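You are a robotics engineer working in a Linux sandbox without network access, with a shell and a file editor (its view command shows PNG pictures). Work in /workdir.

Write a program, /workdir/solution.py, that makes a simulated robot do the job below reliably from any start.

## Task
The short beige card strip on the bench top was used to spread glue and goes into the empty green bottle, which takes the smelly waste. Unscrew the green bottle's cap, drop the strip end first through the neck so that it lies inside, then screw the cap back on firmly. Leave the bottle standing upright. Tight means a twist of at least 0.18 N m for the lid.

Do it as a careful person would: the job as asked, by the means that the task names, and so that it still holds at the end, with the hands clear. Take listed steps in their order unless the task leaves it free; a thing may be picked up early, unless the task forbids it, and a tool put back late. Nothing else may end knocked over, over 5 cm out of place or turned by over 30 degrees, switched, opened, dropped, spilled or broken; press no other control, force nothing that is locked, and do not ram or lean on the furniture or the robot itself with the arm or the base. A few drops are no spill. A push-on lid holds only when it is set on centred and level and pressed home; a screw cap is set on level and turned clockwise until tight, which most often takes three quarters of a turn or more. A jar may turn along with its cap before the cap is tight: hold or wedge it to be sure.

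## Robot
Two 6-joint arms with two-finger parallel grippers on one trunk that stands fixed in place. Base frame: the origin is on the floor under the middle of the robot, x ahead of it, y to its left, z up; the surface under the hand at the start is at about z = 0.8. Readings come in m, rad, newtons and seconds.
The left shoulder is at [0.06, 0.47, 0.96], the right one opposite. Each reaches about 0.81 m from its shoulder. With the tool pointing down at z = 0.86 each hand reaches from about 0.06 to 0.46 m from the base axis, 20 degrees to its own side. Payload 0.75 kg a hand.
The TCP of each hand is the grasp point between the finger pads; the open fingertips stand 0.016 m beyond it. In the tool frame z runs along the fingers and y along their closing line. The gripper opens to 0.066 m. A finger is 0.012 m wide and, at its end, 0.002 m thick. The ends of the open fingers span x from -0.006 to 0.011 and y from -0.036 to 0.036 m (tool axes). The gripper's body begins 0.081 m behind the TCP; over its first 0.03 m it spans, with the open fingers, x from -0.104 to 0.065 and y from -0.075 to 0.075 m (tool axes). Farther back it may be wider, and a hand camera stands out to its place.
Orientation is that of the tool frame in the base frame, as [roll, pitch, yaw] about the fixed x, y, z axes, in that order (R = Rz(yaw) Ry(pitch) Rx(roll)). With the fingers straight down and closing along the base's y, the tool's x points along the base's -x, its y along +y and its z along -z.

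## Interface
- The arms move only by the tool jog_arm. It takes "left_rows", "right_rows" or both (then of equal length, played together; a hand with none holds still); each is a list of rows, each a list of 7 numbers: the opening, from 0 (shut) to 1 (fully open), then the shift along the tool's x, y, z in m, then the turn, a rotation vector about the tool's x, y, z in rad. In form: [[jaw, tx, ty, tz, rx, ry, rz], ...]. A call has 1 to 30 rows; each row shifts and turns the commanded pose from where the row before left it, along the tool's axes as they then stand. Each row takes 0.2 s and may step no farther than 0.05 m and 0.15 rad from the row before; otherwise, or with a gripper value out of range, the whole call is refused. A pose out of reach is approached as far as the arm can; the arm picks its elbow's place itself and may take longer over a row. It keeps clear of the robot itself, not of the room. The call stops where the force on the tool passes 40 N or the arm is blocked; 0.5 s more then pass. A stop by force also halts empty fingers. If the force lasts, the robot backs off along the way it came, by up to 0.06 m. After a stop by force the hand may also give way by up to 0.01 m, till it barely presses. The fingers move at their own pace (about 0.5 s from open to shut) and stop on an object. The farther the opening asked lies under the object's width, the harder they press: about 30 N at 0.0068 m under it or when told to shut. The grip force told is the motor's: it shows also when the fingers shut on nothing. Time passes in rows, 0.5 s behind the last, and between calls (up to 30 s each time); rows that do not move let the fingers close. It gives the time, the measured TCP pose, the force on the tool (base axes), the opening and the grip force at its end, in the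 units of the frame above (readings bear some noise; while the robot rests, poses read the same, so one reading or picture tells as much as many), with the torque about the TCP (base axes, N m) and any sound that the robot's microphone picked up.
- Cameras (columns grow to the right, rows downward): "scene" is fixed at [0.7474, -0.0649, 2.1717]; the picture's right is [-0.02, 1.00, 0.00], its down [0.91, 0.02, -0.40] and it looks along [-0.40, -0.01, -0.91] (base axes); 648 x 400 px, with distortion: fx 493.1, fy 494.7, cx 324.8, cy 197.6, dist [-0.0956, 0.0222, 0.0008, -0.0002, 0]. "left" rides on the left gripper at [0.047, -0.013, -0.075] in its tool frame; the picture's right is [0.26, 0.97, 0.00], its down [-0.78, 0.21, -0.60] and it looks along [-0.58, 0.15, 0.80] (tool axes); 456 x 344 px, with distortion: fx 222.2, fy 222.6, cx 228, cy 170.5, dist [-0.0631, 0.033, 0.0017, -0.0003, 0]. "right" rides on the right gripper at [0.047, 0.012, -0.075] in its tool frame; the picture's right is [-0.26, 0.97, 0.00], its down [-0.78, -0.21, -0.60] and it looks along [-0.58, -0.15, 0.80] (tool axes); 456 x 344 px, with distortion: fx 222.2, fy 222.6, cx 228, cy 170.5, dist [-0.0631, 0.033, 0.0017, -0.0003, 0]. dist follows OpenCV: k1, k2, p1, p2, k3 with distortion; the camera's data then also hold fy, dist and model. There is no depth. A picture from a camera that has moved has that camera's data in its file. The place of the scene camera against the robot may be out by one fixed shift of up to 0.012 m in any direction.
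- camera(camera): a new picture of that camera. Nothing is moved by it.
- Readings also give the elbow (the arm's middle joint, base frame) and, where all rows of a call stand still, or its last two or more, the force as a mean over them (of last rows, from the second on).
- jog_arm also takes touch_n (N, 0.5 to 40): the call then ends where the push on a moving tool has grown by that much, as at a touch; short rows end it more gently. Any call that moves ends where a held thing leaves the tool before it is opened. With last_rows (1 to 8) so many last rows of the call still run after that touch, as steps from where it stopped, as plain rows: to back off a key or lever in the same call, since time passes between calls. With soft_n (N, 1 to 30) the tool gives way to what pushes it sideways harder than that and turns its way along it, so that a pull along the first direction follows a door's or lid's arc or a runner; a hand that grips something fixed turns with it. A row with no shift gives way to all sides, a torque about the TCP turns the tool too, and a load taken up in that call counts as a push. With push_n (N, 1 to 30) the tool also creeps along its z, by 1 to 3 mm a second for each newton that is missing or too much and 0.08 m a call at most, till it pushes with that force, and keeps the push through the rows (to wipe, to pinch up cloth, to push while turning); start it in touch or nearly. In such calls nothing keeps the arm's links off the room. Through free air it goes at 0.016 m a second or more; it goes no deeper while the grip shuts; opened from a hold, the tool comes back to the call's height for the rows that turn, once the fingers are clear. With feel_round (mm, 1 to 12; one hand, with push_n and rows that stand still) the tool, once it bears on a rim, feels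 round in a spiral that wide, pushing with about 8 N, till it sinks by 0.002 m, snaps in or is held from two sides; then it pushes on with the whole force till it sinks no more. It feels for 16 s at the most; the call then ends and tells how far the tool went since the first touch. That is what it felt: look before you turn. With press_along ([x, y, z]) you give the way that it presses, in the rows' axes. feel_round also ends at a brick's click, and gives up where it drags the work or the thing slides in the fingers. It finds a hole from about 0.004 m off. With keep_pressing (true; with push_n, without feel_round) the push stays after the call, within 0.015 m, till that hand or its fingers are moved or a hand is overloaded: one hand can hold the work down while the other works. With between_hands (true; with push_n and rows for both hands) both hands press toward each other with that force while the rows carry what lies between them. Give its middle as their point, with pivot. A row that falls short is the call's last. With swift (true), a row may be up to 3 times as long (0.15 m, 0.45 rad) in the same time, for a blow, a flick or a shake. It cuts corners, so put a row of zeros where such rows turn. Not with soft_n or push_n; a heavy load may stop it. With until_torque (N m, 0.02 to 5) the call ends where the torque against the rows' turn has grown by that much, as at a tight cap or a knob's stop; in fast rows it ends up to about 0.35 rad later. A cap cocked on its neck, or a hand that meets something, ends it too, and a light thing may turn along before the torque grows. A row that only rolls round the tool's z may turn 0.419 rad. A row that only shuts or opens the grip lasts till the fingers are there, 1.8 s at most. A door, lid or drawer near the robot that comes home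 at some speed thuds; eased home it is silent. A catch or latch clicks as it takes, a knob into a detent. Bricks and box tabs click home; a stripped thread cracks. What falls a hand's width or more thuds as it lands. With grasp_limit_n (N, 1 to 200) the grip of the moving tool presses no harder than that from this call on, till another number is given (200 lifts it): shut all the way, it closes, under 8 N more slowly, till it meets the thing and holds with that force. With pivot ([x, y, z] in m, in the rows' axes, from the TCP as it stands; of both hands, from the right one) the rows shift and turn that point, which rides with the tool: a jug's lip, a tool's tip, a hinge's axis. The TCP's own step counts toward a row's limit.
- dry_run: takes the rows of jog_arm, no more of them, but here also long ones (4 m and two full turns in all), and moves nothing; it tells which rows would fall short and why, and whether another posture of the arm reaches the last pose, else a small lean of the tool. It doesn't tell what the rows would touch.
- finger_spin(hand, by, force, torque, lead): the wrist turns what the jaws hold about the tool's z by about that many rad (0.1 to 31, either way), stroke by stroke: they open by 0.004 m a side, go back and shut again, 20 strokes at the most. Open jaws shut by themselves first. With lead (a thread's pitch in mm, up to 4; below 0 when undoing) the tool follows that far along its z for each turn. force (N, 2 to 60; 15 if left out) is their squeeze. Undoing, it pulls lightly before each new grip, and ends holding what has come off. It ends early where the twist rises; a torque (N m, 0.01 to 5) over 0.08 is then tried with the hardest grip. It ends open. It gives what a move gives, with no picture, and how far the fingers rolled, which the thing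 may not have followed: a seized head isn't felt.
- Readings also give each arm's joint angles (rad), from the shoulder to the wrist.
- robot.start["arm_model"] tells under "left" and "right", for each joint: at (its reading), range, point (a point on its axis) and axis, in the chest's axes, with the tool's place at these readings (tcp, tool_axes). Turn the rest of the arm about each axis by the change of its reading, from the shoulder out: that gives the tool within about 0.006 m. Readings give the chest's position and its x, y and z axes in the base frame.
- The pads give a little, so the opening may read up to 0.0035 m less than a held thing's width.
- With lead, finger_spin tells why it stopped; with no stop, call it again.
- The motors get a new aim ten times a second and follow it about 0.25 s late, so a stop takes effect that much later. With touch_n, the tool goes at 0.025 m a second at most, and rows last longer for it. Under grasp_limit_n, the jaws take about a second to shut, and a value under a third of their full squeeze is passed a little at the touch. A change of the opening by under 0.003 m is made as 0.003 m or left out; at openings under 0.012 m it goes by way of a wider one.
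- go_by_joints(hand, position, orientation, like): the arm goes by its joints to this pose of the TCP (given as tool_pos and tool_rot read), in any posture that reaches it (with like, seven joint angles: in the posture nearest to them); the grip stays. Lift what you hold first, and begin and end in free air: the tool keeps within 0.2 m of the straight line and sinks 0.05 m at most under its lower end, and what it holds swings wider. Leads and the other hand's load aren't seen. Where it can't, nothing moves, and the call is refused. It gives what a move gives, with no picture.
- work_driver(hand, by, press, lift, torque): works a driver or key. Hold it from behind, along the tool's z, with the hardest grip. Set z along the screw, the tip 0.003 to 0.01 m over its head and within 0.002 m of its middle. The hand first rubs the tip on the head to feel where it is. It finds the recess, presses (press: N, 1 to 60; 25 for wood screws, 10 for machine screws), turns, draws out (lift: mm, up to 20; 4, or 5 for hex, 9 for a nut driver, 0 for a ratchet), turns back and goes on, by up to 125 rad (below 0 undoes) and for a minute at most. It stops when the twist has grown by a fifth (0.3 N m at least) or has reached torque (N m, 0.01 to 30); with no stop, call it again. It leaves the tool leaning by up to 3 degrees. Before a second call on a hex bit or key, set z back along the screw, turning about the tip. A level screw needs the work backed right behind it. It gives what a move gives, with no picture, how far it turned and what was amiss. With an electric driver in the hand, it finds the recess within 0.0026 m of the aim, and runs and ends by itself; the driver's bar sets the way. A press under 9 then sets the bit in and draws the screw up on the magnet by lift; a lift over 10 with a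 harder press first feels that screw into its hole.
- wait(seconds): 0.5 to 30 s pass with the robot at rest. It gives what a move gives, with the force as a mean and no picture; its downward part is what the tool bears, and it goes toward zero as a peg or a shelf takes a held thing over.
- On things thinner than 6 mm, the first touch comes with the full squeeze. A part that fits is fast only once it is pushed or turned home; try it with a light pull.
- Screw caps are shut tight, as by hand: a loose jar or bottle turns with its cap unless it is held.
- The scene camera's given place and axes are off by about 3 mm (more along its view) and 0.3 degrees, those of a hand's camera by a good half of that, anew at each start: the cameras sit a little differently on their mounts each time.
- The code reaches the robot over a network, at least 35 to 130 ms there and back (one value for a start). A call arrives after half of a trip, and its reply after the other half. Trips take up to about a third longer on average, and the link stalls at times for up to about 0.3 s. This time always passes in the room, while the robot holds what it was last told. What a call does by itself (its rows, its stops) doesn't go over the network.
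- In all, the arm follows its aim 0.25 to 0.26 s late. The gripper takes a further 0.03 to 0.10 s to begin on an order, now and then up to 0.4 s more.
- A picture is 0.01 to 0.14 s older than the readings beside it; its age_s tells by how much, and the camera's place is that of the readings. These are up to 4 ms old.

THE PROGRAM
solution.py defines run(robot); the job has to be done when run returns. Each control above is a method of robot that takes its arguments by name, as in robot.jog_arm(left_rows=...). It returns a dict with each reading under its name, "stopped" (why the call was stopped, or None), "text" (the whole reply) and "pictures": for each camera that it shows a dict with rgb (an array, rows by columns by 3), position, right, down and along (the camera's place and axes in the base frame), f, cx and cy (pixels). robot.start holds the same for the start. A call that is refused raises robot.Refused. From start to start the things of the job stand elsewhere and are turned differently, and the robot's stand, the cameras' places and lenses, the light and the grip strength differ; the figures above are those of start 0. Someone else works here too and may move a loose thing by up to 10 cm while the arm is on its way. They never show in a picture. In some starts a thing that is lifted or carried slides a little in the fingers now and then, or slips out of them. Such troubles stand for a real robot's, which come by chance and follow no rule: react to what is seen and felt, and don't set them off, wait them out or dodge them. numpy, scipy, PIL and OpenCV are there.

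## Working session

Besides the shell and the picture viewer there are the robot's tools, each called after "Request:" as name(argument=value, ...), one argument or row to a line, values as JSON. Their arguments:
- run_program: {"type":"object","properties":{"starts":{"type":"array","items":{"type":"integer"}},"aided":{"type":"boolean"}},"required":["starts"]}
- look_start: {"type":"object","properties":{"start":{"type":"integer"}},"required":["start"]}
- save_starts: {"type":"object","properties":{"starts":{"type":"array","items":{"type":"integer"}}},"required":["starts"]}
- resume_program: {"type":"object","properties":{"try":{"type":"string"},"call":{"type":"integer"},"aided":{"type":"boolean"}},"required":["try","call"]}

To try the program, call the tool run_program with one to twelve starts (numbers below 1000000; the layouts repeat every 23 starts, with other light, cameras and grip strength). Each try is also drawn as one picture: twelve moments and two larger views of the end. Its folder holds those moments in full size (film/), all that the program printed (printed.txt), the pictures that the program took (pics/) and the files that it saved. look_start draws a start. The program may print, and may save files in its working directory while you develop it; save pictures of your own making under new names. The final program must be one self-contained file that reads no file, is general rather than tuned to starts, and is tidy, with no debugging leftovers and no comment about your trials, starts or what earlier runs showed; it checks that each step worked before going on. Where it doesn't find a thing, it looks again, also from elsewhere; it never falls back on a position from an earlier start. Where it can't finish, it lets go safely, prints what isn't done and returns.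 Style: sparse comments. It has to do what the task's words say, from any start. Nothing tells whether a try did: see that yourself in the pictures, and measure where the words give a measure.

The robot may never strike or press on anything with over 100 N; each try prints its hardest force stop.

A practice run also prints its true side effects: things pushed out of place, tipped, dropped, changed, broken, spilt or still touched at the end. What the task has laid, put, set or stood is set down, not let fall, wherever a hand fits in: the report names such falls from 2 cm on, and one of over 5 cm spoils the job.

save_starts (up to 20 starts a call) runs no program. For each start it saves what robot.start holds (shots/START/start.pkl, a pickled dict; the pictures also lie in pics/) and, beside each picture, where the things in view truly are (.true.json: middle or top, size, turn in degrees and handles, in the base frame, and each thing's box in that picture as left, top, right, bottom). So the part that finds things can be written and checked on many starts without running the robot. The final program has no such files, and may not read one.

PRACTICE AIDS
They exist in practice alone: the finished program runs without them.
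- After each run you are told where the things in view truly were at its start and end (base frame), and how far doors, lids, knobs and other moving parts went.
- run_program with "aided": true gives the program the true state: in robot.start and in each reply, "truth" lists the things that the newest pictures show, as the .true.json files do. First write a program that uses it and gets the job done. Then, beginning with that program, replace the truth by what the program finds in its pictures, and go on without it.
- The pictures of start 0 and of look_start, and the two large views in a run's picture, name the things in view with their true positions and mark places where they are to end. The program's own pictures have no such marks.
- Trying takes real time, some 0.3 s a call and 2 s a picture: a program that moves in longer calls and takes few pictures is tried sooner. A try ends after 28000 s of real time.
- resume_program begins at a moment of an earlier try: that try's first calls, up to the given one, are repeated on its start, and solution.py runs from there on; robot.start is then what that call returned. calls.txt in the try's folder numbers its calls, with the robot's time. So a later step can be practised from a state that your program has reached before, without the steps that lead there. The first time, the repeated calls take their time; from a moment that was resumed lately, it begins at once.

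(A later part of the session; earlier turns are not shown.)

```bash
cd /workdir && cat src/c_see.py src/d_hand.py
```

```text
from b_bench import *

BODY = np.array([[0.0, 0.026], [0.006, 0.03], [0.116, 0.03], [0.128, 0.0288], [0.18, 0.0135], [0.19, 0.0135]])
LABEL = (0.033, 0.098)
RING_R, RING_Z = 0.017, 0.186
CAP_R, CAP_H, CAP_TOP, RIM = 0.0165, 0.016, 0.206, 0.203
STRIP_L, STRIP_W = 0.05, 0.018
CAP = np.array([[-CAP_H, CAP_R], [0.0, CAP_R]])
CAPPED = np.r_[BODY, CAP + [CAP_TOP + 1e-5, 0]]
GREEN, PALE, RED, ANY = np.array([[-0.5, 1, -0.5], [0.5, 0, 0.5], [1, -0.3, 0], [0, 0, 0]])


def greenness(view):
    f = blur(view.rgb, 0.8)
    return np.clip(f @ GREEN / (f.mean(2) + 15) / 0.12 - 1, 0, 1).astype(np.float32)


def spot(view, profile, near, span):
    """Where on the bench an upright solid of this profile best covers the picture's green, and how well."""
    seen = (~view.hidden).astype(np.float32)
    green = greenness(view) * seen
    heights = np.linspace(*profile[[0, -1], 0], 16)[1:-1]
    widths = np.interp(heights, *profile.T)[:, None] * [-0.8, -0.4, 0, 0.4, 0.8, -1.4, 1.4]
    for pitch in (0.008, 0.002):
        steps = np.arange(-span, span + 1e-4, pitch)
        feet = grid(near[0] + steps, near[1] + steps).reshape(-1, 1, 1, 3)
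        across = unit(np.cross(UP, feet - view.p))
        uv = view.project(feet + (heights - profile[0, 0])[:, None, None] * UP + widths[..., None] * across)
        hit, known = (sample(v, uv.reshape(len(feet), -1, 2)).reshape(uv.shape[:3]).mean(1) for v in (green, seen))
        cover = hit[:, :5].mean(1)
        score = cover + 0.4 * (1 - known[:, :5].mean(1)) - 0.5 * hit[:, 5:].mean(1)
        best, feet = score.argmax(), feet.reshape(-1, 3)
        near, span = feet[(score > score[best] - 0.02) & (apart(feet, feet[best]) < 0.02)].mean(0), 0.014
    return near, cover[best]


def find_edges(image, uv, normals, tints, reach):
    """Along each normal, the offset and height of the step at which the tint falls off."""
    offsets = np.arange(-reach - 2, reach + 2.01, 0.5)
    along = normals[:, ::-1] * [1, -1]
    lines = uv[:, None] + offsets[:, None] * normals[:, None]
    colours = np.mean([sample(image, lines + k * along[:, None]) for k in (-1.5, 0, 1.5)], axis=0)
    drop, offsets = colours[:, :-4] - colours[:, 4:], offsets[2:-2]
    step = np.where(tints.any(1)[:, None], np.einsum('ijk,ik->ij', drop, tints), norm(drop, axis=2))
    a, b, c = step[:, :-2], step[:, 1:-1], step[:, 2:]
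    height = b * ((b >= a) & (b >= c))
    pick = np.arange(len(uv)), (height * np.exp(-0.5 * (offsets[1:-1] / reach) ** 2)).argmax(1)
    fraction = (a - c)[pick] / np.minimum((a - 2 * b + c)[pick], -1e-6)
    return offsets[1:-1][pick[1]] + 0.25 * np.clip(fraction, -1, 1), height[pick]


def fit(view, outline, p, R, spread, reaches=(12, 8, 5, 3, 2, 2)):
    """Moves a frame till its outline lies on the picture's edges. Gives it with the share of edges met."""
    image, start, start_axes = blur(view.rgb, 0.7), p, R
    prior = np.r_[spread, 1e-4] ** -2.0
    for reach in reaches:
        points, normals, tints = outline(R.T @ (view.p - p))
        points, normals = p + points @ R.T, normals @ R.T
        uv = view.project(points)
        keep = view.shows(uv) & ((points - view.p) @ view.R[:, 2] > 0.01)
        if keep.sum() < 12:
            return start, start_axes, 0.0
        points, normals, tints, uv = points[keep], normals[keep], tints[keep], uv[keep]
        flow = np.stack([view.project(points + 1e-4 * axis) - uv for axis in np.eye(3)], -1) / 1e-4
        along = np.einsum('ijk,ik->ij', flow, np.cross(normals, points - view.p))
        outward = unit(along[:, ::-1] * [1, -1])
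        outward *= np.sign(np.einsum('ij,ijk,ik->i', outward, flow, normals))[:, None]
        offset, height = find_edges(image, uv, outward, tints, reach)
        slope = np.einsum('ij,ijk->ik', outward, flow)
        J = np.c_[slope @ R, np.cross(points - p, slope) @ R]
        moved, step = np.r_[R.T @ (p - start), rotvec(start_axes.T @ R)], np.zeros(6)
        for scale in reach / np.array([1, 2, 4, 4]):
            weight = np.clip(height / 15 - 0.2, 0, 1) / (1 + ((offset - J @ step) / max(scale, 0.6)) ** 2) ** 2
            weight /= max(scale, 1.0) ** 2
            step = np.linalg.solve(J.T @ (J * weight[:, None]) + np.diag(prior), J.T @ (weight * offset) - prior * moved)
        p, R = p + R @ step[:3], R @ turn(step[3:])
    view.dbg = dict(uv=uv, good=(np.abs(offset - J @ step) < 1.2) & (height > 6), res=offset - J @ step, X=(points - p) @ R, out=outward, height=height)  #D
    return p, R, np.mean((np.abs(offset - J @ step) < 1.2) & (height > 6))


def pierced(points, eye, profile, begin, end):
    """Whether the lines of sight cut the solid between these distances beyond the points."""
    along = points[:, None] + np.arange(begin, end, 0.002)[:, None] * unit(points - eye)[:, None]
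    return (norm(along[..., :2], axis=-1) < np.interp(along[..., 2], *profile.T, left=0, right=0) - 3e-4).any(1)


def flanks(eye, profile, heights):
    radius = np.interp(heights, *profile.T)
    slope = (np.interp(heights + 5e-4, *profile.T) - np.interp(heights - 5e-4, *profile.T)) / 1e-3
    cosine = (radius - slope * (heights - eye[2])) / norm(eye[:2])
    seen = np.abs(cosine) < 0.98
    angle = bearing(eye) + np.r_[np.arccos(cosine[seen]), -np.arccos(cosine[seen])]
    radius, slope, heights = (np.tile(v[seen], 2) for v in (radius, slope, heights))
    out = np.c_[np.cos(angle), np.sin(angle)]
    return np.c_[out * radius[:, None], heights], np.c_[out, -slope]


def circle(eye, radius, height):
    """Points of a level circle, their outward normals as seen, and how far each faces the eye."""
    angle = np.linspace(0, 2 * np.pi, 60, endpoint=False)
    out = np.c_[np.cos(angle), np.sin(angle), 0 * angle]
    points = out * radius + height * UP
    normals = unit(np.cross(np.cross(UP, out), points - eye))
    return points, normals * np.sign((normals * out).sum(1))[:, None], (unit(eye - points) * out).sum(1)


def gather(parts):
    return [np.concatenate(v) for v in zip(*((p, n, np.broadcast_to(t, p.shape)) for p, n, t in parts))]


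def body_outline(eye):
    parts = [(*flanks(eye, BODY, np.arange(0.008, 0.178, 0.003)), GREEN)]
    for height, sign in zip(LABEL, (-1, 1)):
        points, normals, facing = circle(eye, 0.03, height)
        near = facing > 0.15
        parts.append((points[near], normals[near] * sign * np.sign(normals[near, 2:]), RED))
    return parts


def bottle_outline(eye):
    side, side_normals = flanks(eye, CAPPED, np.arange(0.192, 0.205, 0.002))
    top, top_normals, facing = circle(eye, CAP_R, CAP_TOP)
    points, normals = np.r_[side, top], np.r_[side_normals, top_normals]
    tints = np.where(pierced(points, eye, BODY, 0.002, 0.22)[:, None], PALE, GREEN)
    tints[len(side):][(facing > 0) == (eye[2] > CAP_TOP)] = ANY
    points, normals, tints = gather(body_outline(eye) + [(points, normals, tints)])
    seen = ~pierced(points, eye, CAPPED, -0.22, -0.003)
    return points[seen], normals[seen], tints[seen]


def open_bottle_outline(eye):
    points, normals, facing = circle(eye, RING_R, RING_Z)
    tints = np.where(pierced(points, eye, BODY, 0.004, 0.22)[:, None], PALE, GREEN)
    points, normals, tints = gather(body_outline(eye) + [(points, normals, tints)])
    seen = ~pierced(points, eye, BODY, -0.22, -0.003)
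    return points[seen], normals[seen], tints[seen]


def cap_outline(eye):
    """In a frame at the middle of the cap's top."""
    top, top_normals, facing = circle(eye, CAP_R, 0.0)
    low, low_normals, low_facing = circle(eye, CAP_R, -CAP_H)
    return gather([(top, top_normals, np.where(facing[:, None] > 0, ANY, GREEN)),
                   (low[low_facing > 0], low_normals[low_facing > 0], GREEN),
                   (*flanks(eye, CAP, np.arange(-0.014, -0.001, 0.002)), GREEN)])


def find_strips(view, low, high):
    """Pale patches on the bench between two corners, as (misfit, middle, axis), the likeliest first."""
    cell = 0.001
    points = grid(np.arange(low[0], high[0], cell), np.arange(low[1], high[1], cell), BENCH + 0.002)
    uv = view.project(points)
    colour = blur(sample(view.rgb, uv) + 2, 0.7)
    wood = sample(patched(wood_mask(view.rgb), 2).astype(np.float32), uv, cv2.INTER_NEAREST)
    wood *= (points - view.p) @ view.R[:, 2] > 0.02

    def widely(image):
        small = cv2.resize(image, None, fx=0.125, fy=0.125, interpolation=cv2.INTER_AREA)
        return cv2.resize(blur(small, 4), image.shape[1::-1])

    share = widely(wood) + 1e-5
    red, green, blue = np.log(colour / (widely(colour * wood[..., None]) / share[..., None] + 1e-3)).transpose(2, 0, 1)
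    pale = morph((green > 0.25) & (blue > 0.15) & (green > red) & (red > 0.1) & (share > 0.05), cv2.MORPH_OPEN, 2)
    count, label, stats, _ = cv2.connectedComponentsWithStats(pale.astype(np.uint8))
    found = []
    for k in range(1, count):
        if not 400e-6 < stats[k, 4] * cell ** 2 < 2000e-6:
            continue
        near = morph(label == k, cv2.MORPH_DILATE, 3)
        around = morph(label == k, cv2.MORPH_DILATE, 8) & ~near
        halfway = (np.median(colour[label == k, 1]) + np.median(colour[around, 1])) / 2
        patch = points[morph(near & (colour[..., 1] > halfway), cv2.MORPH_OPEN, 1)]
        if len(patch) < 100:
            continue
        spread, axes = np.linalg.eigh(np.cov(patch[:, :2].T))
        width, length = np.sqrt(12 * spread)
        misfit = [(length - STRIP_L) / 0.005, (width - STRIP_W) / 0.003,
                  (1 - len(patch) * cell ** 2 / (length * width)) / 0.06, (1 - wood[around].mean()) / 0.3]
        found.append((norm(misfit) ** 2, on_bench(patch.mean(0)), np.r_[axes[:, 1], 0]))
    return sorted(found, key=lambda f: f[0])
from c_see import *


class Robot:
    """The robot's calls, with the newest readings kept."""

    def __init__(self, robot):
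        self.robot, self.readings = robot, robot.start

    def call(self, name, **arguments):
        try:
            reply = getattr(self.robot, name)(**arguments)
        except self.robot.Refused as refusal:
            raise Setback(f'{name} was refused: {refusal}')
        if 'left_tool_pos' in reply:
            self.readings = reply
        return reply

    def view(self, camera):
        return View(self.call('camera', camera=camera)['pictures'][camera])


class Hand:
    """One arm. Its poses are the readings corrected by the joint offsets that its camera has shown."""
    UPPER, FORE, TOOL = np.array([0.0595, 0, 0.3]), 0.3, 0.1998
    LINKS = (0 * UP, UPPER, FORE * UP, 0 * UP, 0 * UP, TOOL * UP)
    PLAY = np.array([0.0025, 0.015, 0.006, 0.003, 0.003, 0.002])
    SAG = np.array([0, -0.015, 0, 0, 0, 0])
    WIDEST = 0.066

    def __init__(self, robot, side):
        self.robot, self.side = robot, side
        start, used = robot.robot.start, [0, 1, 3, 4, 5, 6]
        model = start['arm_model'][side]
        self.shoulder = np.add(start['chest position'], model['point'][1])
        self.limits = np.array(model['range'])[used].T
        self.signs = np.where((side == 'left') & np.array([1, 0, 0, 1, 0, 1], bool), -1, 1)
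        self.offsets, self.shift = np.zeros(6), np.zeros(3)
        self.doubt = np.diag(np.array([0.02, 0.008, 0.008, 0.05, 0.035, 0.08, 0.008, 0.008, 0.005]) ** 2)
        self.slack, self.opening = np.zeros(6), 1.0

    def read(self, name):
        return np.array(self.robot.readings[f'{self.side}_{name}'])

    def read_pose(self):
        return self.read('tool_pos'), Rotation.from_euler('xyz', self.read('tool_rot')).as_matrix()

    def chain(self, q):
        p, R, axes, pivots = self.shoulder, np.eye(3), [], []
        for angle, k, link in zip(q, (2, 1, 1, 2, 1, 2), self.LINKS):
            axes.append(R[:, k])
            pivots.append(p)
            R = R @ turn(np.eye(3)[k] * angle)
            p = p + R @ link
        return p, R, np.c_[np.cross(axes, p - pivots), axes].T

    def joints(self):
        q = np.delete(self.read('joint angles'), 2) * self.signs
        (p, R), (near, near_axes, J) = self.read_pose(), self.chain(q)
        weight = np.repeat([1, 0.3], 3)
        J, miss = J * weight[:, None], np.r_[p - near, rotvec(R @ near_axes.T)] * weight
        return q + np.linalg.solve(J.T @ J + 1e-3 * np.eye(6), J.T @ miss)

    def pose(self):
        p, R, _ = self.chain(self.joints() + self.offsets)
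        return p + self.shift, R

    def solve(self, p, R, like, margin=0.03):
        """The joint readings for a pose, nearest to the given ones, or None if it is out of reach."""
        wrist = p - self.shift - self.shoulder - self.TOOL * R[:, 2]
        span, upper = norm(wrist), norm(self.UPPER)
        if not 0.15 < span < upper + self.FORE - margin / 3:
            return None
        lean, base = np.arctan2(norm(wrist[:2]), wrist[2]), bearing(wrist)
        shoulder = lean - np.arccos((upper ** 2 + span ** 2 - self.FORE ** 2) / (2 * upper * span))
        shoulder -= np.arctan2(self.UPPER[0], self.UPPER[2])
        fore = lean + np.arccos((self.FORE ** 2 + span ** 2 - upper ** 2) / (2 * self.FORE * span))
        M = (turn([0, 0, base]) @ turn([0, fore, 0])).T @ R
        a, b, c = np.arctan2(M[1, 2], M[0, 2]), np.arccos(np.clip(M[2, 2], -1, 1)), np.arctan2(M[2, 1], -M[2, 0])
        options = [wrap(np.r_[base, shoulder, fore - shoulder, angles] - self.offsets)
                   for angles in ((a, b, c), (a + np.pi, -b, c + np.pi))]
        options = [q for q in options if (q > self.limits[0] + margin).all() and (q < self.limits[1] - margin).all()]
        return min(options, key=lambda q: norm(q[3:5] - like[3:5]), default=None)

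    def heading(self, p):
        return bearing(p - self.shoulder)

    def look(self, bench=None):
        """A picture placed by the corrected pose. With the bench given, the correction is renewed from it."""
        view = self.robot.view(self.side)
        p, R = self.read_pose()
        view.hide_fingers(p, R, self.read('finger_gap'))
        eye, eye_axes = R.T @ (view.p - p), R.T @ view.R
        p, R = self.pose()
        view.p, view.R = p + R @ eye, R @ eye_axes
        found = bench and bench.locate(view)
        if bench and not found: note('level failed', getattr(bench, 'score', 0))  #D
        if found:
            self.learn(view, *found)
            p, R = self.pose()
            view.p, view.R = p + R @ eye, R @ eye_axes
        return view

    def learn(self, view, p, R, covariance):
        self.doubt += np.diag(np.repeat([0.0007, 0.002, 0.0003], 3) ** 2)
        tip, _, J = self.chain(self.joints() + self.offsets)
        J[:3] += np.cross(J[3:].T, view.p - tip - self.shift).T
        H = np.c_[J, np.eye(6, 3)]
        miss = np.r_[p - view.p, rotvec(R @ view.R.T)]
        spread = H @ self.doubt @ H.T + 6 * covariance + np.diag(np.repeat([0.0007, 0.003], 3) ** 2)
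        gain = self.doubt @ H.T @ np.linalg.inv(spread)
        step = gain @ miss
        self.offsets, self.shift = self.offsets + step[:6], self.shift + step[6:]
        self.doubt -= gain @ H @ self.doubt
        note(self.side, 'level innov', (miss[:3] * 1e3).round(1), np.degrees(miss[3:]).round(1), 'chi %.0f' % (miss @ np.linalg.solve(spread, miss)), np.degrees(self.offsets).round(1), (self.shift * 1e3).round(1))  #D

    def play(self, steps, **options):
        rows = [[self.opening, *map(float, step)] for step in steps]
        for first in range(0, len(rows), 30):
            reply = self.robot.call('jog_arm', **{f'{self.side}_rows': rows[first:first + 30]}, **options)
            if reply['stopped']:
                self.slack = -self.SAG / self.PLAY
                note('STOP', reply['stopped'][:150])  #D
                return reply['stopped']
        return None

    def follow(self, path, **options):
        """Goes through joint readings, leading each joint by its play. Gives the reason of a stop."""
        begin = q = self.joints()
        slack, steps = self.slack.copy(), []
        p, R, _ = self.chain(q + self.SAG + self.PLAY * slack)
        for aim in path:
            moving = np.abs(aim - q) * len(path) > 0.0015
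            slack[moving], q = np.sign(aim - q)[moving], aim
            next_p, next_R, _ = self.chain(q + self.SAG + self.PLAY * slack)
            shift, twist = R.T @ (next_p - p), rotvec(R.T @ next_R)
            n = int(max(norm(shift) / 0.049, norm(twist) / 0.148)) + 1
            steps += [np.r_[turn(twist * k / n).T @ shift, twist] / n for k in range(n)]
            p, R = next_p, next_R
        stopped = self.play(steps + [np.zeros(6)] * 2, **options)
        if not stopped:
            end = self.joints()
            self.slack = np.where(np.abs(end - begin) > 0.003, slack, np.clip((q - end) / self.PLAY + slack, -1, 1))
        a, A, _ = self.chain(q + self.offsets); b, B = self.pose()  #D
        note(' ', self.side[0], 't%.0f' % self.robot.readings['time'], b.round(4), 'err', ((b - a - self.shift) * 1e3).round(1), np.degrees(rotvec(B @ A.T)).round(1), 'F', self.read('wrist_force'), 'gap', self.read('finger_gap'), 'q', self.joints().round(1))  #D
        return stopped

    def line(self, p, R=None, step=0.035, **options):
        start, start_axes = self.pose()
        twist = np.zeros(3) if R is None else rotvec(start_axes.T @ R)
        n = int(max(norm(p - start) / step, norm(twist) / 0.11)) + 1
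        path = [self.joints()]
        for k in np.arange(1, n + 1) / n:
            q = self.solve(start + (p - start) * k, start_axes @ turn(twist * k), path[-1], margin=0)
            if q is None or np.abs(q - path[-1]).max() > 0.9:
                raise Setback(f'the {self.side} hand cannot go straight to {p.round(3)}')
            path.append(q)
        return self.follow(path[1:], **options)

    def move(self, p, R=None, step=0.035):
        stopped = self.line(p, R, step)
        if stopped:
            raise Setback(stopped)

    def settle(self, p, R, within=0.001, tries=5):
        for _ in range(tries):
            self.move(p, R)
            now, axes = self.pose()
            if apart(now, p) < within and abs(now[2] - p[2]) < within + 0.002 and norm(rotvec(axes.T @ R)) < 0.02:
                break

    def swing(self, p, R, like=(0, 0, 0, 0, 1.5, 0)):
        """Goes to a pose by the joints; for free air."""
        start, goal = self.joints(), self.solve(p, R, np.array(like), margin=0.01)
        if goal is None:
            raise Setback(f'the {self.side} hand cannot reach {p.round(3)}')
        n = int(np.max(np.abs(goal - start) / [0.06, 0.06, 0.08, 0.12, 0.12, 0.14])) + 1
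        stopped = self.follow(np.linspace(start, goal, n + 1)[1:])
        if stopped:
            raise Setback(stopped)

    def nudge(self, shift):
        """Shifts the commanded pose, whatever the hand bears on. Gives how far the hand went."""
        before, R = self.pose()
        n = int(norm(shift) / 0.003) + 1
        self.play([np.r_[R.T @ shift / n, 0, 0, 0]] * n + [np.zeros(6)] * 2)
        note('  nudge', shift.round(4), self.pose()[0].round(4), self.read('wrist_force'))  #D
        return self.pose()[0] - before

    def touch_down(self, p, R):
        """Lowers the hand to p and on till it sinks no more, then eases off."""
        self.move(p - 0.002 * UP, R, step=0.004)
        for _ in range(5):
            if self.nudge(-0.003 * UP)[2] > -0.0008:
                break
        self.nudge(0.002 * UP)

    def roll(self, angle, rise=0.0, pace=0.3, **options):
        n = int(abs(angle) / pace) + 1
        stopped = self.play([[0, 0, -rise / n, 0, 0, angle / n]] * n + [np.zeros(6)] * 2, **options)
        note(' ', self.side[0], 'roll t%.0f' % self.robot.readings['time'], self.pose()[0].round(4), self.joints()[5].round(2), 'F', self.read('wrist_force'), self.read('torque'), 'gap', self.read('finger_gap'))  #D
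        return stopped

    def grip(self, gap, force=200):
        self.opening = min(gap / self.WIDEST, 1.0)
        self.play([np.zeros(6)] * (4 if force > 30 else 10), grasp_limit_n=force)
        note(' ', self.side[0], 'grip', gap, self.read('finger_gap'), self.read('gripper_force'), self.pose()[0].round(4))  #D
        return float(self.read('finger_gap'))
```

```bash
cd /workdir && cat src/z_dev.py src/dv.py src/x1.py src/x2.py src/x3.py; ls runs; cat /tmp/t.py
```

```text
import pickle, io, contextlib, traceback
REPLAY = None
LOG = None
def note(*a): print(*a)
class Log:
    def __init__(s, robot):
        s.r = robot; s.old = []; s.start = robot.start
        if REPLAY:
            s.old = pickle.load(open('/workdir/runs/%s/log.pkl' % REPLAY[0], 'rb'))[:REPLAY[1] + 1]; s.start = s.old.pop(0)[2]
        s.items = [('start', {}, s.start)]; s.Refused = robot.Refused
    def __getattr__(s, name):
        f = getattr(s.r, name)
        def g(**k):
            if s.old:
                n, _, out = s.old.pop(0); assert n == name, (n, name)
                if not s.old: print('--- live ---')
            else: out = f(**k)
            s.items.append((name, k, out))
            if name == 'camera': print('  #%d pic %s' % (len(s.items) - 1, k['camera']), show())
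            for l in out['text'].split('\n'):
                if 'sound' in l or 'hear' in l or 'microphone' in l: print('SOUND', l)
            return out
        return g
def truth(name):
    for it in LOG.items[::-1]:
        for t in it[2].get('truth', []):
            if t['name'] == name: return t
def show():
    ts = [t for t in LOG.items[-1][2].get('truth', []) if t['name'] in ('thinner bottle', 'lid', 'card strip')]
    return ' '.join('%s %s %d %d' % (t['name'][-3:], t['centre'], t['yaw'], t['tilt']) for t in ts)
def keep(tag, **k):
    KEPT.append((tag, len(LOG.items) - 1, k))
KEPT = []
_run = run
def run(robot):
    global LOG
    np.set_printoptions(suppress=True, linewidth=200)
    LOG = Log(robot)
    with open('out.txt', 'w') as f, contextlib.redirect_stdout(f):
        try: _run(LOG)
        except Exception: print(traceback.format_exc())
    pickle.dump(LOG.items, open('log.pkl', 'wb')); pickle.dump(KEPT, open('kept.pkl', 'wb'))
    print(*[l[:200] for l in open('out.txt') if l.startswith(('Not done', 'Done', 'Traceback', 'SETBACK', 'SOUND'))][:8])
import pickle, json, sys, glob, builtins
builtins.note = print
from d_hand import *
np.set_printoptions(suppress=True, linewidth=200)
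def load(run): return pickle.load(open(glob.glob(f'/workdir/runs/{run}*/log.pkl')[0], 'rb'))
def kept(run): return pickle.load(open(glob.glob(f'/workdir/runs/{run}*/kept.pkl')[0], 'rb'))
def reading(log, i): return [x[2] for x in log[:i + 1] if 'left_tool_pos' in x[2]][-1]
def tool(o, side): return np.array(o[side + '_tool_pos']), Rotation.from_euler('xyz', o[side + '_tool_rot']).as_matrix()
def big(v, s=2, gamma=0.8): return cv2.resize(((v.rgb[..., ::-1] / 255) ** gamma * 255).astype(np.uint8), None, fx=s, fy=s, interpolation=cv2.INTER_CUBIC)
def px(u, s): return tuple(np.round((u + .5) * s - .5).astype(int).tolist())
def draw(v, s=2):
    im = big(v, s)
    for u, g in zip(v.dbg['uv'], v.dbg['good']): cv2.circle(im, px(u, s), 1, (255, 0, 255) if g else (0, 0, 255), -1)
    return im
def sheet(ims, cols, out='/tmp/m.png'):
    ims = list(ims)
    while len(ims) % cols: ims.append(ims[0] * 0)
    cv2.imwrite(out, np.vstack([np.hstack(ims[i:i + cols]) for i in range(0, len(ims), cols)]))
from d_hand import *
def see_bottle(H, foot, bench=None, tilt=0.02, span=0.03):
    v = H.look(bench)
    f, c = spot(v, CAPPED, foot, span) if span else (foot, 1)
    p, R, q = fit(v, bottle_outline, f, np.eye(3), [.02, .02, .003, tilt, tilt])
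    note('bottle', f.round(4), round(c, 2), p.round(4), (p + CAP_TOP * R[:, 2]).round(4), np.degrees(rotvec(R)).round(1), round(q, 2))
    keep('bottle', p=v.p, R=v.R, foot=p, axes=R, hidden=v.hidden)
    return p
def see_strip(H, near, bench=None):
    v = H.look(bench); o = find_strips(v, near - 0.14, near + 0.14)
    note('strip', [(round(a, 1), b.round(4), round(np.degrees(bearing(c)))) for a, b, c in o[:2]])
    return o[0][1:]
def run(robot):
    r = Robot(robot); L, H = Hand(r, 'left'), Hand(r, 'right')
    L.swing(np.array([0.27, 0.45, 1.13]), tool_axes(0)); H.swing(np.array([0.27, -0.45, 1.13]), tool_axes(0))
    S = r.view('scene'); B = Bench(S); note(B.front, B.back)
    foot, c = spot(S, CAPPED, np.array([0.4, 0.1, 0.8]), 0.4); note(foot, c)
    _, strip, axis = find_strips(S, (B.front, -0.4), (B.back + 0.05, 0.5))[0]
    h = 0.3; u = toward(h)
    H.swing(strip - 0.17 * u + 0.24 * UP, tool_axes(h, 0.1)); strip, axis = see_strip(H, strip, B)
    H.move(strip - 0.12 * u + 0.12 * UP, tool_axes(h, 0.3)); strip, axis = see_strip(H, strip, B)
    R = tool_axes(h, 0.8); H.grip(0.004)
    tip = lambda p: p - R @ [0.0075, 0, 0.016]
    H.move(tip(strip - 0.05 * u + 0.04 * UP), R); strip, axis = see_strip(H, strip)
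    H.settle(tip(strip + 0.02 * UP), R); H.look()
    H.line(tip(strip - 0.012 * UP), R, step=0.003, touch_n=5); H.look()
    goal = np.array([0.36, -0.08, 0.8]); p = H.pose()[0]
    H.line(p + (goal - strip) * LEVEL, R, step=0.008, push_n=4, press_along=list(R.T @ -UP)); H.look()
    H.move(H.pose()[0] + 0.05 * UP); H.grip(0.066)
    h = H.heading(goal); u = toward(h)
    H.move(goal - 0.06 * u + 0.1 * UP, tool_axes(h, 0)); strip, axis = see_strip(H, goal, B)
    axis *= np.sign(axis @ u); R = tool_axes(bearing(axis))
    H.move(strip - 0.014 * axis + 0.07 * UP, R); strip, axis = see_strip(H, strip, B)
    axis *= np.sign(axis @ u); R = tool_axes(bearing(axis)); H.grip(0.034)
    H.settle(strip - 0.014 * axis + 0.035 * UP, R); H.look()
    H.line(strip - 0.014 * axis + 0.004 * UP, R, step=0.003, touch_n=4); H.look()
    H.grip(0, 6); H.look()
    H.move(H.pose()[0] + 0.03 * UP, step=0.01); H.look()
    H.move(on_bench(H.pose()[0]) + 0.25 * UP); H.look()
    hb = H.heading(foot) - 0.35; u = toward(hb); R = tool_axes(hb, np.pi / 2 - 0.1, np.pi)
    H.swing(foot - 0.1 * u + 0.28 * UP, R); see_bottle(H, foot, B)
    H.move(foot - 0.05 * u + 0.26 * UP, R); see_bottle(H, foot, B)
    H.move(foot + 0.26 * UP, R); H.look()
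    H.move(foot - 0.1 * u + 0.28 * UP, R); r.view('scene')
    H.swing(goal + 0.25 * UP, tool_axes(h)); H.move(goal + 0.03 * UP); H.grip(0.04); H.move(goal + 0.25 * UP); H.look()
from d_hand import *
def see_bottle(H, foot, bench=None, tilt=0.02, span=0.03):
    v = H.look(bench)
    f, c = spot(v, CAPPED, foot, span) if span else (foot, 1)
    p, R, q = fit(v, bottle_outline, f, np.eye(3), [.02, .02, .003, tilt, tilt])
    note('bottle', f.round(4), round(c, 2), p.round(4), (p + CAP_TOP * R[:, 2]).round(4), np.degrees(rotvec(R)).round(1), round(q, 2))
    keep('bottle', p=v.p, R=v.R, foot=p, axes=R, hidden=v.hidden)
    return p
def see_strip(H, near, bench=None):
    v = H.look(bench); o = find_strips(v, near - 0.14, near + 0.14)
    note('strip', [(round(a, 1), b.round(4), round(np.degrees(bearing(c)))) for a, b, c in o[:2]])
    return o[0][1:]
def run(robot):
    r = Robot(robot); L, H = Hand(r, 'left'), Hand(r, 'right')
    L.swing(np.array([0.27, 0.45, 1.13]), tool_axes(0)); H.swing(np.array([0.27, -0.45, 1.13]), tool_axes(0))
    S = r.view('scene'); B = Bench(S); note(B.front, B.back)
    foot, c = spot(S, CAPPED, np.array([0.4, 0.1, 0.8]), 0.4); note(foot, c)
    _, strip, axis = find_strips(S, (B.front, -0.4), (B.back + 0.05, 0.5))[0]
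    h = 0.3; u = toward(h)
    H.swing(strip - 0.17 * u + 0.24 * UP, tool_axes(h, 0.1)); strip, axis = see_strip(H, strip, B)
    H.move(strip - 0.12 * u + 0.12 * UP, tool_axes(h, 0.3)); strip, axis = see_strip(H, strip, B)
    R = tool_axes(h, 0.8); H.grip(0.004)
    tip = lambda p: p - R @ [0.0075, 0, 0.016]
    H.move(tip(strip - 0.05 * u + 0.04 * UP), R); strip, axis = see_strip(H, strip)
    H.settle(tip(strip + 0.02 * UP), R); H.look()
    H.line(tip(strip - 0.012 * UP), R, step=0.003, touch_n=5); H.look()
    def raw(d, n, **k):
        H.play([np.r_[R.T @ d / n, 0, 0, 0]] * n + [np.zeros(6)] * 2, **k); print(H.pose()[0].round(4), H.read('wrist_force'), H.read('torque')); H.look()
    raw(-0.005 * UP, 3)
    for k in range(5): raw(-0.008 * u, 3)
    raw(-0.005 * UP, 3)
    for k in range(3): raw(-0.008 * u, 3)
from d_hand import *
def see_bottle(H, foot, bench=None, tilt=0.02, span=0.03):
    v = H.look(bench)
    f, c = spot(v, CAPPED, foot, span) if span else (foot, 1)
    p, R, q = fit(v, bottle_outline, f, np.eye(3), [.02, .02, .003, tilt, tilt])
    note('bottle', f.round(4), round(c, 2), p.round(4), (p + CAP_TOP * R[:, 2]).round(4), np.degrees(rotvec(R)).round(1), round(q, 2))
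    keep('bottle', p=v.p, R=v.R, foot=p, axes=R, hidden=v.hidden)
    return p
def see_strip(H, near, bench=None):
    v = H.look(bench); o = find_strips(v, near - 0.14, near + 0.14)
    note('strip', [(round(a, 1), b.round(4), round(np.degrees(bearing(c)))) for a, b, c in o[:2]])
    return o[0][1:]
def run(robot):
    r = Robot(robot); L, H = Hand(r, 'left'), Hand(r, 'right')
    L.swing(np.array([0.27, 0.45, 1.13]), tool_axes(0)); H.swing(np.array([0.27, -0.45, 1.13]), tool_axes(0))
    S = r.view('scene'); B = Bench(S); note(B.front, B.back)
    foot, c = spot(S, CAPPED, np.array([0.4, 0.1, 0.8]), 0.4); note(foot, c)
    _, strip, axis = find_strips(S, (B.front, -0.4), (B.back + 0.05, 0.5))[0]
    h = 0.3; u = toward(h)
    H.swing(strip - 0.17 * u + 0.24 * UP, tool_axes(h, 0.1)); strip, axis = see_strip(H, strip, B)
    H.move(strip - 0.12 * u + 0.12 * UP, tool_axes(h, 0.3)); strip, axis = see_strip(H, strip, B)
    h = bearing(-axis) + 0.45; u = toward(h); R = tool_axes(h, 0.65); H.grip(0.04)
    tip = lambda p: p - R @ [0.0075, 0, 0.016]
    H.move(tip(strip - 0.05 * u + 0.04 * UP), R); strip, axis = see_strip(H, strip)
    H.settle(tip(strip + 0.02 * UP), R); H.look()
    H.touch_down(tip(strip), R); H.look()
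    H.grip(0, 6); H.look()
    goal = np.array([0.36, -0.08, 0.8]); p = H.pose()[0]
    H.move(p + 0.012 * UP, R, step=0.004); H.look()
    H.move(p + (goal - strip) * LEVEL + 0.012 * UP, R, step=0.015); H.look()
    H.touch_down(tip(goal), R); H.look(); H.grip(0.03)
    H.move(H.pose()[0] + 0.05 * UP); H.grip(0.066)
    h = H.heading(goal); u = toward(h)
    H.move(goal - 0.06 * u + 0.1 * UP, tool_axes(h, 0)); strip, axis = see_strip(H, goal, B)
    axis *= np.sign(axis @ u); R = tool_axes(bearing(axis))
    H.move(strip - 0.014 * axis + 0.07 * UP, R); strip, axis = see_strip(H, strip, B)
    axis *= np.sign(axis @ u); R = tool_axes(bearing(axis)); H.grip(0.034)
    H.settle(strip - 0.014 * axis + 0.035 * UP, R); H.look()
    H.touch_down(strip - 0.014 * axis + 0.016 * UP, R); H.look()
    H.grip(0, 6); H.look()
    H.move(H.pose()[0] + 0.03 * UP, step=0.01); H.look()
    H.move(on_bench(H.pose()[0]) + 0.25 * UP); H.look()
    hb = H.heading(foot) - 0.35; u = toward(hb); R = tool_axes(hb, np.pi / 2 - 0.1, np.pi)
    H.swing(foot - 0.1 * u + 0.28 * UP, R); see_bottle(H, foot, B)
    H.move(foot - 0.05 * u + 0.26 * UP, R); see_bottle(H, foot, B)
    H.move(foot + 0.26 * UP, R); H.look()
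    H.move(foot - 0.1 * u + 0.28 * UP, R); r.view('scene')
    H.swing(goal + 0.25 * UP, tool_axes(h)); H.move(goal + 0.03 * UP); H.grip(0.04); H.move(goal + 0.25 * UP); H.look()
003_start0
004_start0
005_start16
006_start0
007_start10
007_start12
007_start15
007_start9
008_start19
009_start19
010_start19
011_start20
012_start20
013_start20
014_start20
import sys; sys.path.insert(0,'/workdir/src')
from dv import *
DARK=np.array([-.5,-.5,-.5])
def finger_outline(eye, gap):
    parts=[]
    for side in (-1,1):
        for a,b,n,k in (((-0.002,0,0.014),(-0.0105,0,-0.032),(0,-1,0),24),((0.0075,0.001,0.016),(-0.002,0,0.016),(0,0,1),0),((0.0075,0.003,0.015),(0.0115,0.0093,-0.005),(0,1,0),12)):
            if not k: continue
            P=(np.linspace(a,b,k)+[0,gap/2,0])*[1,side,1]; d=unit(P[-1]-P[0]); N=unit(np.cross(d,P-eye)); N*=np.sign(N@(np.array(n)*[1,side,1]))[:,None]
            parts.append((P,N,DARK))
    return gather(parts)
ims=[];res={'left':[],'right':[]}
for i in range(40):
    s=pickle.load(open(f'/workdir/shots/{i}/start.pkl','rb'))
    for side in res:
        v=View(s['pictures'][side]); p,R=tool(s,side)
        a,A,q=fit(v,lambda e:finger_outline(e,s[side+'_finger_gap']),p,R,[.002,.002,.001,1e-4,1e-4],(6,4,2,2))
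        res[side].append(np.r_[R.T@(a-p)*1e3,q])
        if i<3: ims.append(draw(v,2)[150:600])
for side in res: print(side,np.mean(res[side],0).round(2),np.std(res[side],0).round(2),np.min(res[side],0).round(2))
sheet(ims,2)
```

```bash
cd /workdir && cat shots/0/pics/*scene*.true.json | head -150; ls shots/0 shots/0/pics; cat runs/014_start20/out.txt | cut -c1-220
```

```text
{"time_s": 0.0, "things": [{"name": "thinner bottle", "centre": [0.35, 0.147, 0.901], "size": [0.06, 0.06, 0.203], "yaw": -172.0, "tilt": 0, "foot_top_z": [0.8, 1.003], "box": [394, 240, 423, 274]}, {"name": "card strip", "centre": [0.423, 0.043, 0.801], "size": [0.05, 0.018, 0.002], "yaw": 174.0, "tilt": 0, "foot_top_z": [0.8, 0.802], "box": [365, 279, 373, 297]}, {"name": "lid", "centre": [0.35, 0.147, 0.998], "size": [0.033, 0.033, 0.016], "yaw": -173.0, "tilt": 0, "foot_top_z": [0.99, 1.006], "box": [410, 235, 423, 249]}, {"name": "lasting margin", "centre": [0.521, -0.348, 0.9], "corners": [[0.59, -0.388, 0.898], [0.59, -0.319, 0.898], [0.472, -0.319, 0.894], [0.472, -0.372, 0.914]], "top_z": 0.917, "own_corners": [[0.59, -0.32, 0.887], [0.472, -0.319, 0.914], [0.472, -0.372, 0.914], [0.59, -0.387, 0.887]], "lies_open": 0.44, "box": [199, 291, 238, 341]}, {"name": "bench stove knob", "centre": [0.5, 0.358, 0.858], "handles": [[0.491, 0.358, 0.861]], "moves": "turns", "axis": [-0.96, 0.0, 0.29], "pivot": [0.509, 0.358, 0.855], "now": 0.0, "shut_open": [0.0, 150.0], "box": [478, 306, 498, 319]}, {"name": "lasting margin", "centre": [0.521, -0.202, 0.901], "corners": [[0.59, -0.231, 0.898], [0.59, -0.162, 0.898], [0.472, -0.178, 0.915], [0.472, -0.231, 0.895]], "top_z": 0.917, "own_corners": [[0.59, -0.163, 0.887], [0.472, -0.178, 0.915], [0.472, -0.231, 0.916], [0.59, -0.23, 0.887]], "lies_open":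 0.49, "box": [259, 292, 295, 342]}, {"name": "shoe on its last", "centre": [0.59, -0.349, 0.853], "size": [0.237, 0.083, 0.082], "yaw": 180.0, "tilt": 0, "foot_top_z": [0.812, 0.895], "box": [202, 294, 237, 390]}, {"name": "pincer handle", "centre": [0.58, -0.485, 0.809], "handles": [[0.535, -0.476, 0.808]], "moves": "turns", "axis": [0.03, 0.0, -1.0], "pivot": [0.635, -0.495, 0.799], "now": 10.0, "shut_open": [0.0, 42.0], "box": [158, 303, 187, 375]}]}shots/0:
pics
start.pkl

shots/0/pics:
000_left.json
000_left.png
000_left.true.json
000_right.json
000_right.png
000_right.true.json
000_scene.json
000_scene.png
000_scene.true.json
  l t4 [0.2688 0.4498 1.1298] err [-1.2 -0.2 -0.2] [ 0.  -0.4 -0. ] F [10.7 -1.9 10.6] gap 0.066 q [-0.1 -0.5  1.8  0.   1.8 -0.1]
  r t5 [ 0.2699 -0.4498  1.1302] err [-0.1  0.2  0.2] [-0.1  0.  -0.1] F [11.3 -1.3  8.7] gap 0.066 q [ 0.1 -0.5  1.8 -0.   1.8  0.1]
  #3 pic scene tle [0.471, 0.146, 0.901] -148 0 rip [0.502, -0.016, 0.801] -27 0 lid [0.471, 0.146, 0.998] -148 0
0.24200000000000008 0.5400000000000004
[0.48107692 0.158      0.8       ] 0.9994221
  r t10 [ 0.3428 -0.0635  1.0357] err [ 1.2 -0.4 -4.3] [-0.4  0.6 -0.1] F [-10.5 -18.3  -6.4] gap 0.066 q [ 1.   0.4  1.  -0.1  1.6  0.7]
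  #5 pic right tle [0.471, 0.146, 0.901] -148 0 rip [0.502, -0.016, 0.801] -27 0 lid [0.471, 0.146, 0.998] -148 0
right level innov [3.2 0.5 0.5] [-0.4  1.8  0.2] chi 1 [-0.3  0.1  0.   1.3  1.1 -0.5] [4.2 2.6 0.4]
strip [(np.float64(0.1), array([ 0.5043, -0.0126,  0.8   ]), 153)]
  r t14 [ 0.3884 -0.0466  0.9204] err [-1.3  1.5  0.4] [-0.1 -0.1  0.3] F [1.8 2.5 5.7] gap 0.066 q [ 1.   0.5  1.4 -0.2  1.   0.8]
  #7 pic right tle [0.471, 0.146, 0.901] -148 0 rip [0.502, -0.016, 0.801] -27 0 lid [0.471, 0.146, 0.998] -148 0
right level innov [ 1.2 -1.2  0.1] [-0.   0.1 -0.2] chi 1 [-0.7  0.1  0.1  1.4  1.2 -0.7] [3.1 3.3 0.5]
strip [(np.float64(0.0), array([ 0.5038, -0.0122,  0.8   ]), 153)]
  r grip 0.04 0.04 0.1 [ 0.3892 -0.0486  0.9186]
  r t22 [ 0.4513 -0.0113  0.858 ] err [ 1.2 -0.1  0.8] [ 0.3 -0.2 -0.2] F [ -9.3 -19.    1.7] gap 0.04 q [ 1.1  0.8  1.2 -0.7  0.9  1.4]
  #10 pic right tle [0.471, 0.146, 0.901] -148 0 rip [0.502, -0.016, 0.801] -27 0 lid [0.471, 0.146, 0.998] -148 0
strip [(np.float64(0.0), array([ 0.5054, -0.0124,  0.8   ]), 152), (np.float64(16.7), array([0.5727, 0.1075, 0.8   ]), 115)]
  r t24 [ 0.501  -0.0128  0.8361] err [-0.7 -0.4 -1.2] [ 0.1  0.5 -0.4] F [-8.  -9.1  3. ] gap 0.04 q [ 1.   0.9  1.  -0.7  0.9  1.3]
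--- live ---
  #12 pic right tle [0.471, 0.146, 0.901] -148 0 rip [0.502, -0.016, 0.801] -27 0 lid [0.471, 0.146, 0.998] -148 0
  r t30 [ 0.503  -0.012   0.8186] err [1.4 0.3 3.4] [ 0.1 -0.1  0.1] F [-5.2 -5.8  8.6] gap 0.04 q [ 1.   0.9  1.  -0.7  0.9  1.3]
  nudge [-0.    -0.    -0.003] [ 0.5032 -0.0117  0.8185] [-13.5 -17.2  10.6]
  nudge [0.    0.    0.002] [ 0.5033 -0.0116  0.8185] [-3.  -0.6  9. ]
  #16 pic right tle [0.471, 0.146, 0.901] -148 0 rip [0.502, -0.016, 0.801] -27 0 lid [0.471, 0.146, 0.998] -148 0
  r grip 0 0.0177 4.2 [ 0.5046 -0.0108  0.8185]
  #18 pic right tle [0.471, 0.146, 0.901] -148 0 rip [0.507, -0.014, 0.802] -1 3 lid [0.471, 0.146, 0.998] -148 0
  r t39 [ 0.5034 -0.0129  0.8223] err [-1.2 -2.1 -8.2] [-0.4  0.8 -0.4] F [-2.1 -3.8 -6.1] gap 0.0177 q [ 1.   0.9  1.  -0.7  0.9  1.3]
  #20 pic right tle [0.471, 0.146, 0.901] -148 0 rip [0.505, -0.016, 0.805] -2 3 lid [0.471, 0.146, 0.998] -148 0
  r t42 [ 0.3598 -0.0789  0.8303] err [ 0.6 -0.5 -0.2] [-0.  -0.4  0.2] F [ 7.  14.8 -7.4] gap 0.0177 q [ 1.2  0.5  1.8 -0.9  0.8  1.8]
  #22 pic right tle [0.471, 0.146, 0.901] -148 0 rip [0.362, -0.083, 0.813] -1 3 lid [0.471, 0.146, 0.998] -148 0
  r t44 [ 0.3576 -0.079   0.8216] err [1.3 0.9 6.3] [ 0.5 -0.2 -0.1] F [1.2 2.  6.3] gap 0.0177 q [ 1.2  0.5  1.8 -1.   0.7  1.9]
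  nudge [-0.    -0.    -0.003] [ 0.3575 -0.079   0.819 ] [-0.1 -0.3  7.7]
  nudge [-0.    -0.    -0.003] [ 0.3577 -0.0787  0.8189] [-2.5 -4.  11.5]
  nudge [0.    0.    0.002] [ 0.3577 -0.0787  0.8189] [-0.1  0.3 10.3]
  #27 pic right tle [0.471, 0.146, 0.901] -148 0 rip [0.36, -0.083, 0.802] -2 2 lid [0.471, 0.146, 0.998] -148 0
  r grip 0.03 0.0297 0.0 [ 0.3577 -0.0793  0.8192]
  r t52 [ 0.3558 -0.0808  0.8618] err [-1.9 -1.5 -7.4] [-0.2  0.9 -0.3] F [  1.    0.  -10.2] gap 0.0297 q [ 1.2  0.5  1.8 -0.9  0.8  1.7]
  r grip 0.066 0.0658 0.1 [ 0.3556 -0.0795  0.8623]
  r t57 [ 0.3245 -0.1281  0.9033] err [ 1.1 -0.5  3.3] [ 0.3 -0.3  0. ] F [ -9.4 -12.7  -0.4] gap 0.0658 q [ 0.9  0.3  1.7 -0.   1.1  0. ]
  #32 pic right tle [0.471, 0.146, 0.901] -148 0 rip [0.36, -0.083, 0.801] -2 0 lid [0.471, 0.146, 0.998] -148 0
right level innov [ 1.1 -0.6  0.3] [-0.  -0.  -0.1] chi 1 [-0.4  0.2  0.1  1.3  1.1 -0.4] [5.3 1.7 1.1]
strip [(np.float64(0.1), array([ 0.3623, -0.0796,  0.8   ]), 178)]
  r t61 [ 0.3483 -0.0791  0.8693] err [ 0.   0.1 -0.7] [-0.  -0.1  0.1] F [ -9.7 -14.5   0.7] gap 0.0658 q [ 0.9  0.5  1.4 -0.   1.1  1. ]
  #34 pic right tle [0.471, 0.146, 0.901] -148 0 rip [0.36, -0.083, 0.801] -2 0 lid [0.471, 0.146, 0.998] -148 0
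right level innov [1.4 1.  0.4] [ 0.   0.4 -0.1] chi 3 [-0.5  0.1  0.   1.5  1.2 -0.4] [5.5 2.4 0.7]
strip [(np.float64(0.0), array([ 0.3621, -0.0803,  0.8   ]), 178)]
  r grip 0.034 0.0338 0.0 [ 0.3487 -0.0783  0.8703]
  r t65 [ 0.3482 -0.0794  0.8352] err [0.1 0.6 0.2] [ 0.2 -0.2 -0.2] F [2.2 2.1 5.1] gap 0.0338 q [ 1.   0.6  1.5 -0.   1.1  1. ]
  #37 pic right tle [0.471, 0.146, 0.901] -148 0 rip [0.36, -0.083, 0.801] -2 0 lid [0.471, 0.146, 0.998] -148 0
  r t67 [ 0.3475 -0.0799  0.8165] err [-0.6 -0.   2.5] [-0.1  0.1  0.3] F [-0.4 -0.7 10.8] gap 0.034 q [ 1.   0.6  1.5 -0.   1.   1. ]
  nudge [-0.    -0.    -0.003] [ 0.3475 -0.0798  0.8165] [-0.2  2.1 16.4]
  nudge [0.    0.    0.002] [ 0.3475 -0.0798  0.8165] [-0.4  0.  14.2]
  #41 pic right tle [0.471, 0.146, 0.901] -148 0 rip [0.36, -0.083, 0.801] -2 0 lid [0.471, 0.146, 0.998] -148 0
  r grip 0 0.0315 3.5 [ 0.3475 -0.0813  0.8165]
  #43 pic right tle [0.471, 0.146, 0.901] -148 0 rip [0.36, -0.083, 0.801] -2 0 lid [0.471, 0.146, 0.998] -148 0
  r t79 [ 0.3474 -0.0816  0.838 ] err [-0.1 -0.3 -8.5] [-0.5  0.5 -0. ] F [-0.5 -0.5 -7.9] gap 0.0088 q [ 0.9  0.6  1.5 -0.   1.1  1. ]
  #45 pic right tle [0.471, 0.146, 0.901] -148 0 rip [0.36, -0.083, 0.801] -2 0 lid [0.471, 0.146, 0.998] -148 0
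  r t81 [ 0.3476 -0.0827  1.0517] err [ 0.2 -1.1  1.7] [ 0.5 -0.5  0.1] F [-11.5 -16.6  -9.6] gap 0.0 q [ 0.9  0.4  1.  -0.   1.7  1. ]
  #47 pic right tle [0.471, 0.146, 0.901] -148 0 rip [0.36, -0.083, 0.801] -2 0 lid [0.471, 0.146, 0.998] -148 0
  r t89 [0.4006 0.0986 1.0807] err [ 0.3 -0.4  0.7] [-0.1  0.2 -0.1] F [-0.5 -1.8  3.3] gap 0.0 q [ 1.2  0.5  1.4 -1.9  0.6 -1.1]
  #50 pic right tle [0.471, 0.146, 0.901] -148 0 rip [0.36, -0.083, 0.801] -2 0 lid [0.471, 0.146, 0.998] -148 0
level failed 0.7721686326827769
bottle [0.452 0.129 0.8  ] 0.0 [0.452 0.129 0.8  ] [0.452 0.129 1.006] [0. 0. 0.] 0.0
  r t92 [0.4411 0.1276 1.0591] err [ 0.4 -0.9 -0.9] [0.2 0.3 0.1] F [ -9.5 -16.8   2.2] gap 0.0 q [ 1.2  0.7  1.2 -1.8  0.5 -1.2]
  #52 pic right tle [0.471, 0.146, 0.901] -148 0 rip [0.36, -0.083, 0.801] -2 0 lid [0.471, 0.146, 0.998] -148 0
level failed 0.7721686326827769
bottle [0.452 0.129 0.8  ] 0.0 [0.452 0.129 0.8  ] [0.452 0.129 1.006] [0. 0. 0.] 0.0
  r t94 [0.4816 0.1593 1.0598] err [ 0.5  1.3 -0.2] [-0.2 -0.  -0.3] F [-10.4 -20.3   2.5] gap 0.0 q [ 1.1  0.9  0.7 -1.5  0.5 -1.6]
  #54 pic right tle [0.471, 0.146, 0.901] -148 0 rip [0.36, -0.083, 0.801] -2 0 lid [0.471, 0.146, 0.998] -148 0
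  r t96 [0.4013 0.1005 1.0725] err [ 1.   1.4 -7.5] [-0.7  0.1  0.1] F [ 8.8 20.8 -2.6] gap 0.0 q [ 1.2  0.5  1.4 -1.9  0.6 -1.1]
  #56 pic scene tle [0.471, 0.146, 0.901] -148 0 rip [0.36, -0.083, 0.801] -2 0 lid [0.471, 0.146, 0.998] -148 0
  r t104 [ 0.3587 -0.082   1.0508] err [-1.3 -2.   0.8] [0.3 0.2 0.2] F [ 0.3  1.6 -7.3] gap 0.0 q [ 0.9  0.5  0.9 -0.   1.7  0. ]
  r t106 [ 0.3618 -0.0772  0.8372] err [1.8 2.8 7.2] [ 0.7 -0.5 -0.3] F [0.5 1.8 4.7] gap 0.0 q [ 0.9  0.6  1.4 -0.   1.1  0. ]
  r grip 0.04 0.04 0.1 [ 0.3614 -0.0778  0.8373]
  r t111 [ 0.3615 -0.0814  1.0461] err [ 1.5 -1.4 -3.9] [-0.3 -0.2 -0.2] F [-10.7 -14.1  -8.8] gap 0.04 q [ 0.9  0.5  1.  -0.   1.7  0. ]
  #62 pic right tle [0.471, 0.146, 0.901] -148 0 rip [0.36, -0.083, 0.801] -2 0 lid [0.471, 0.146, 0.998] -148 0
```

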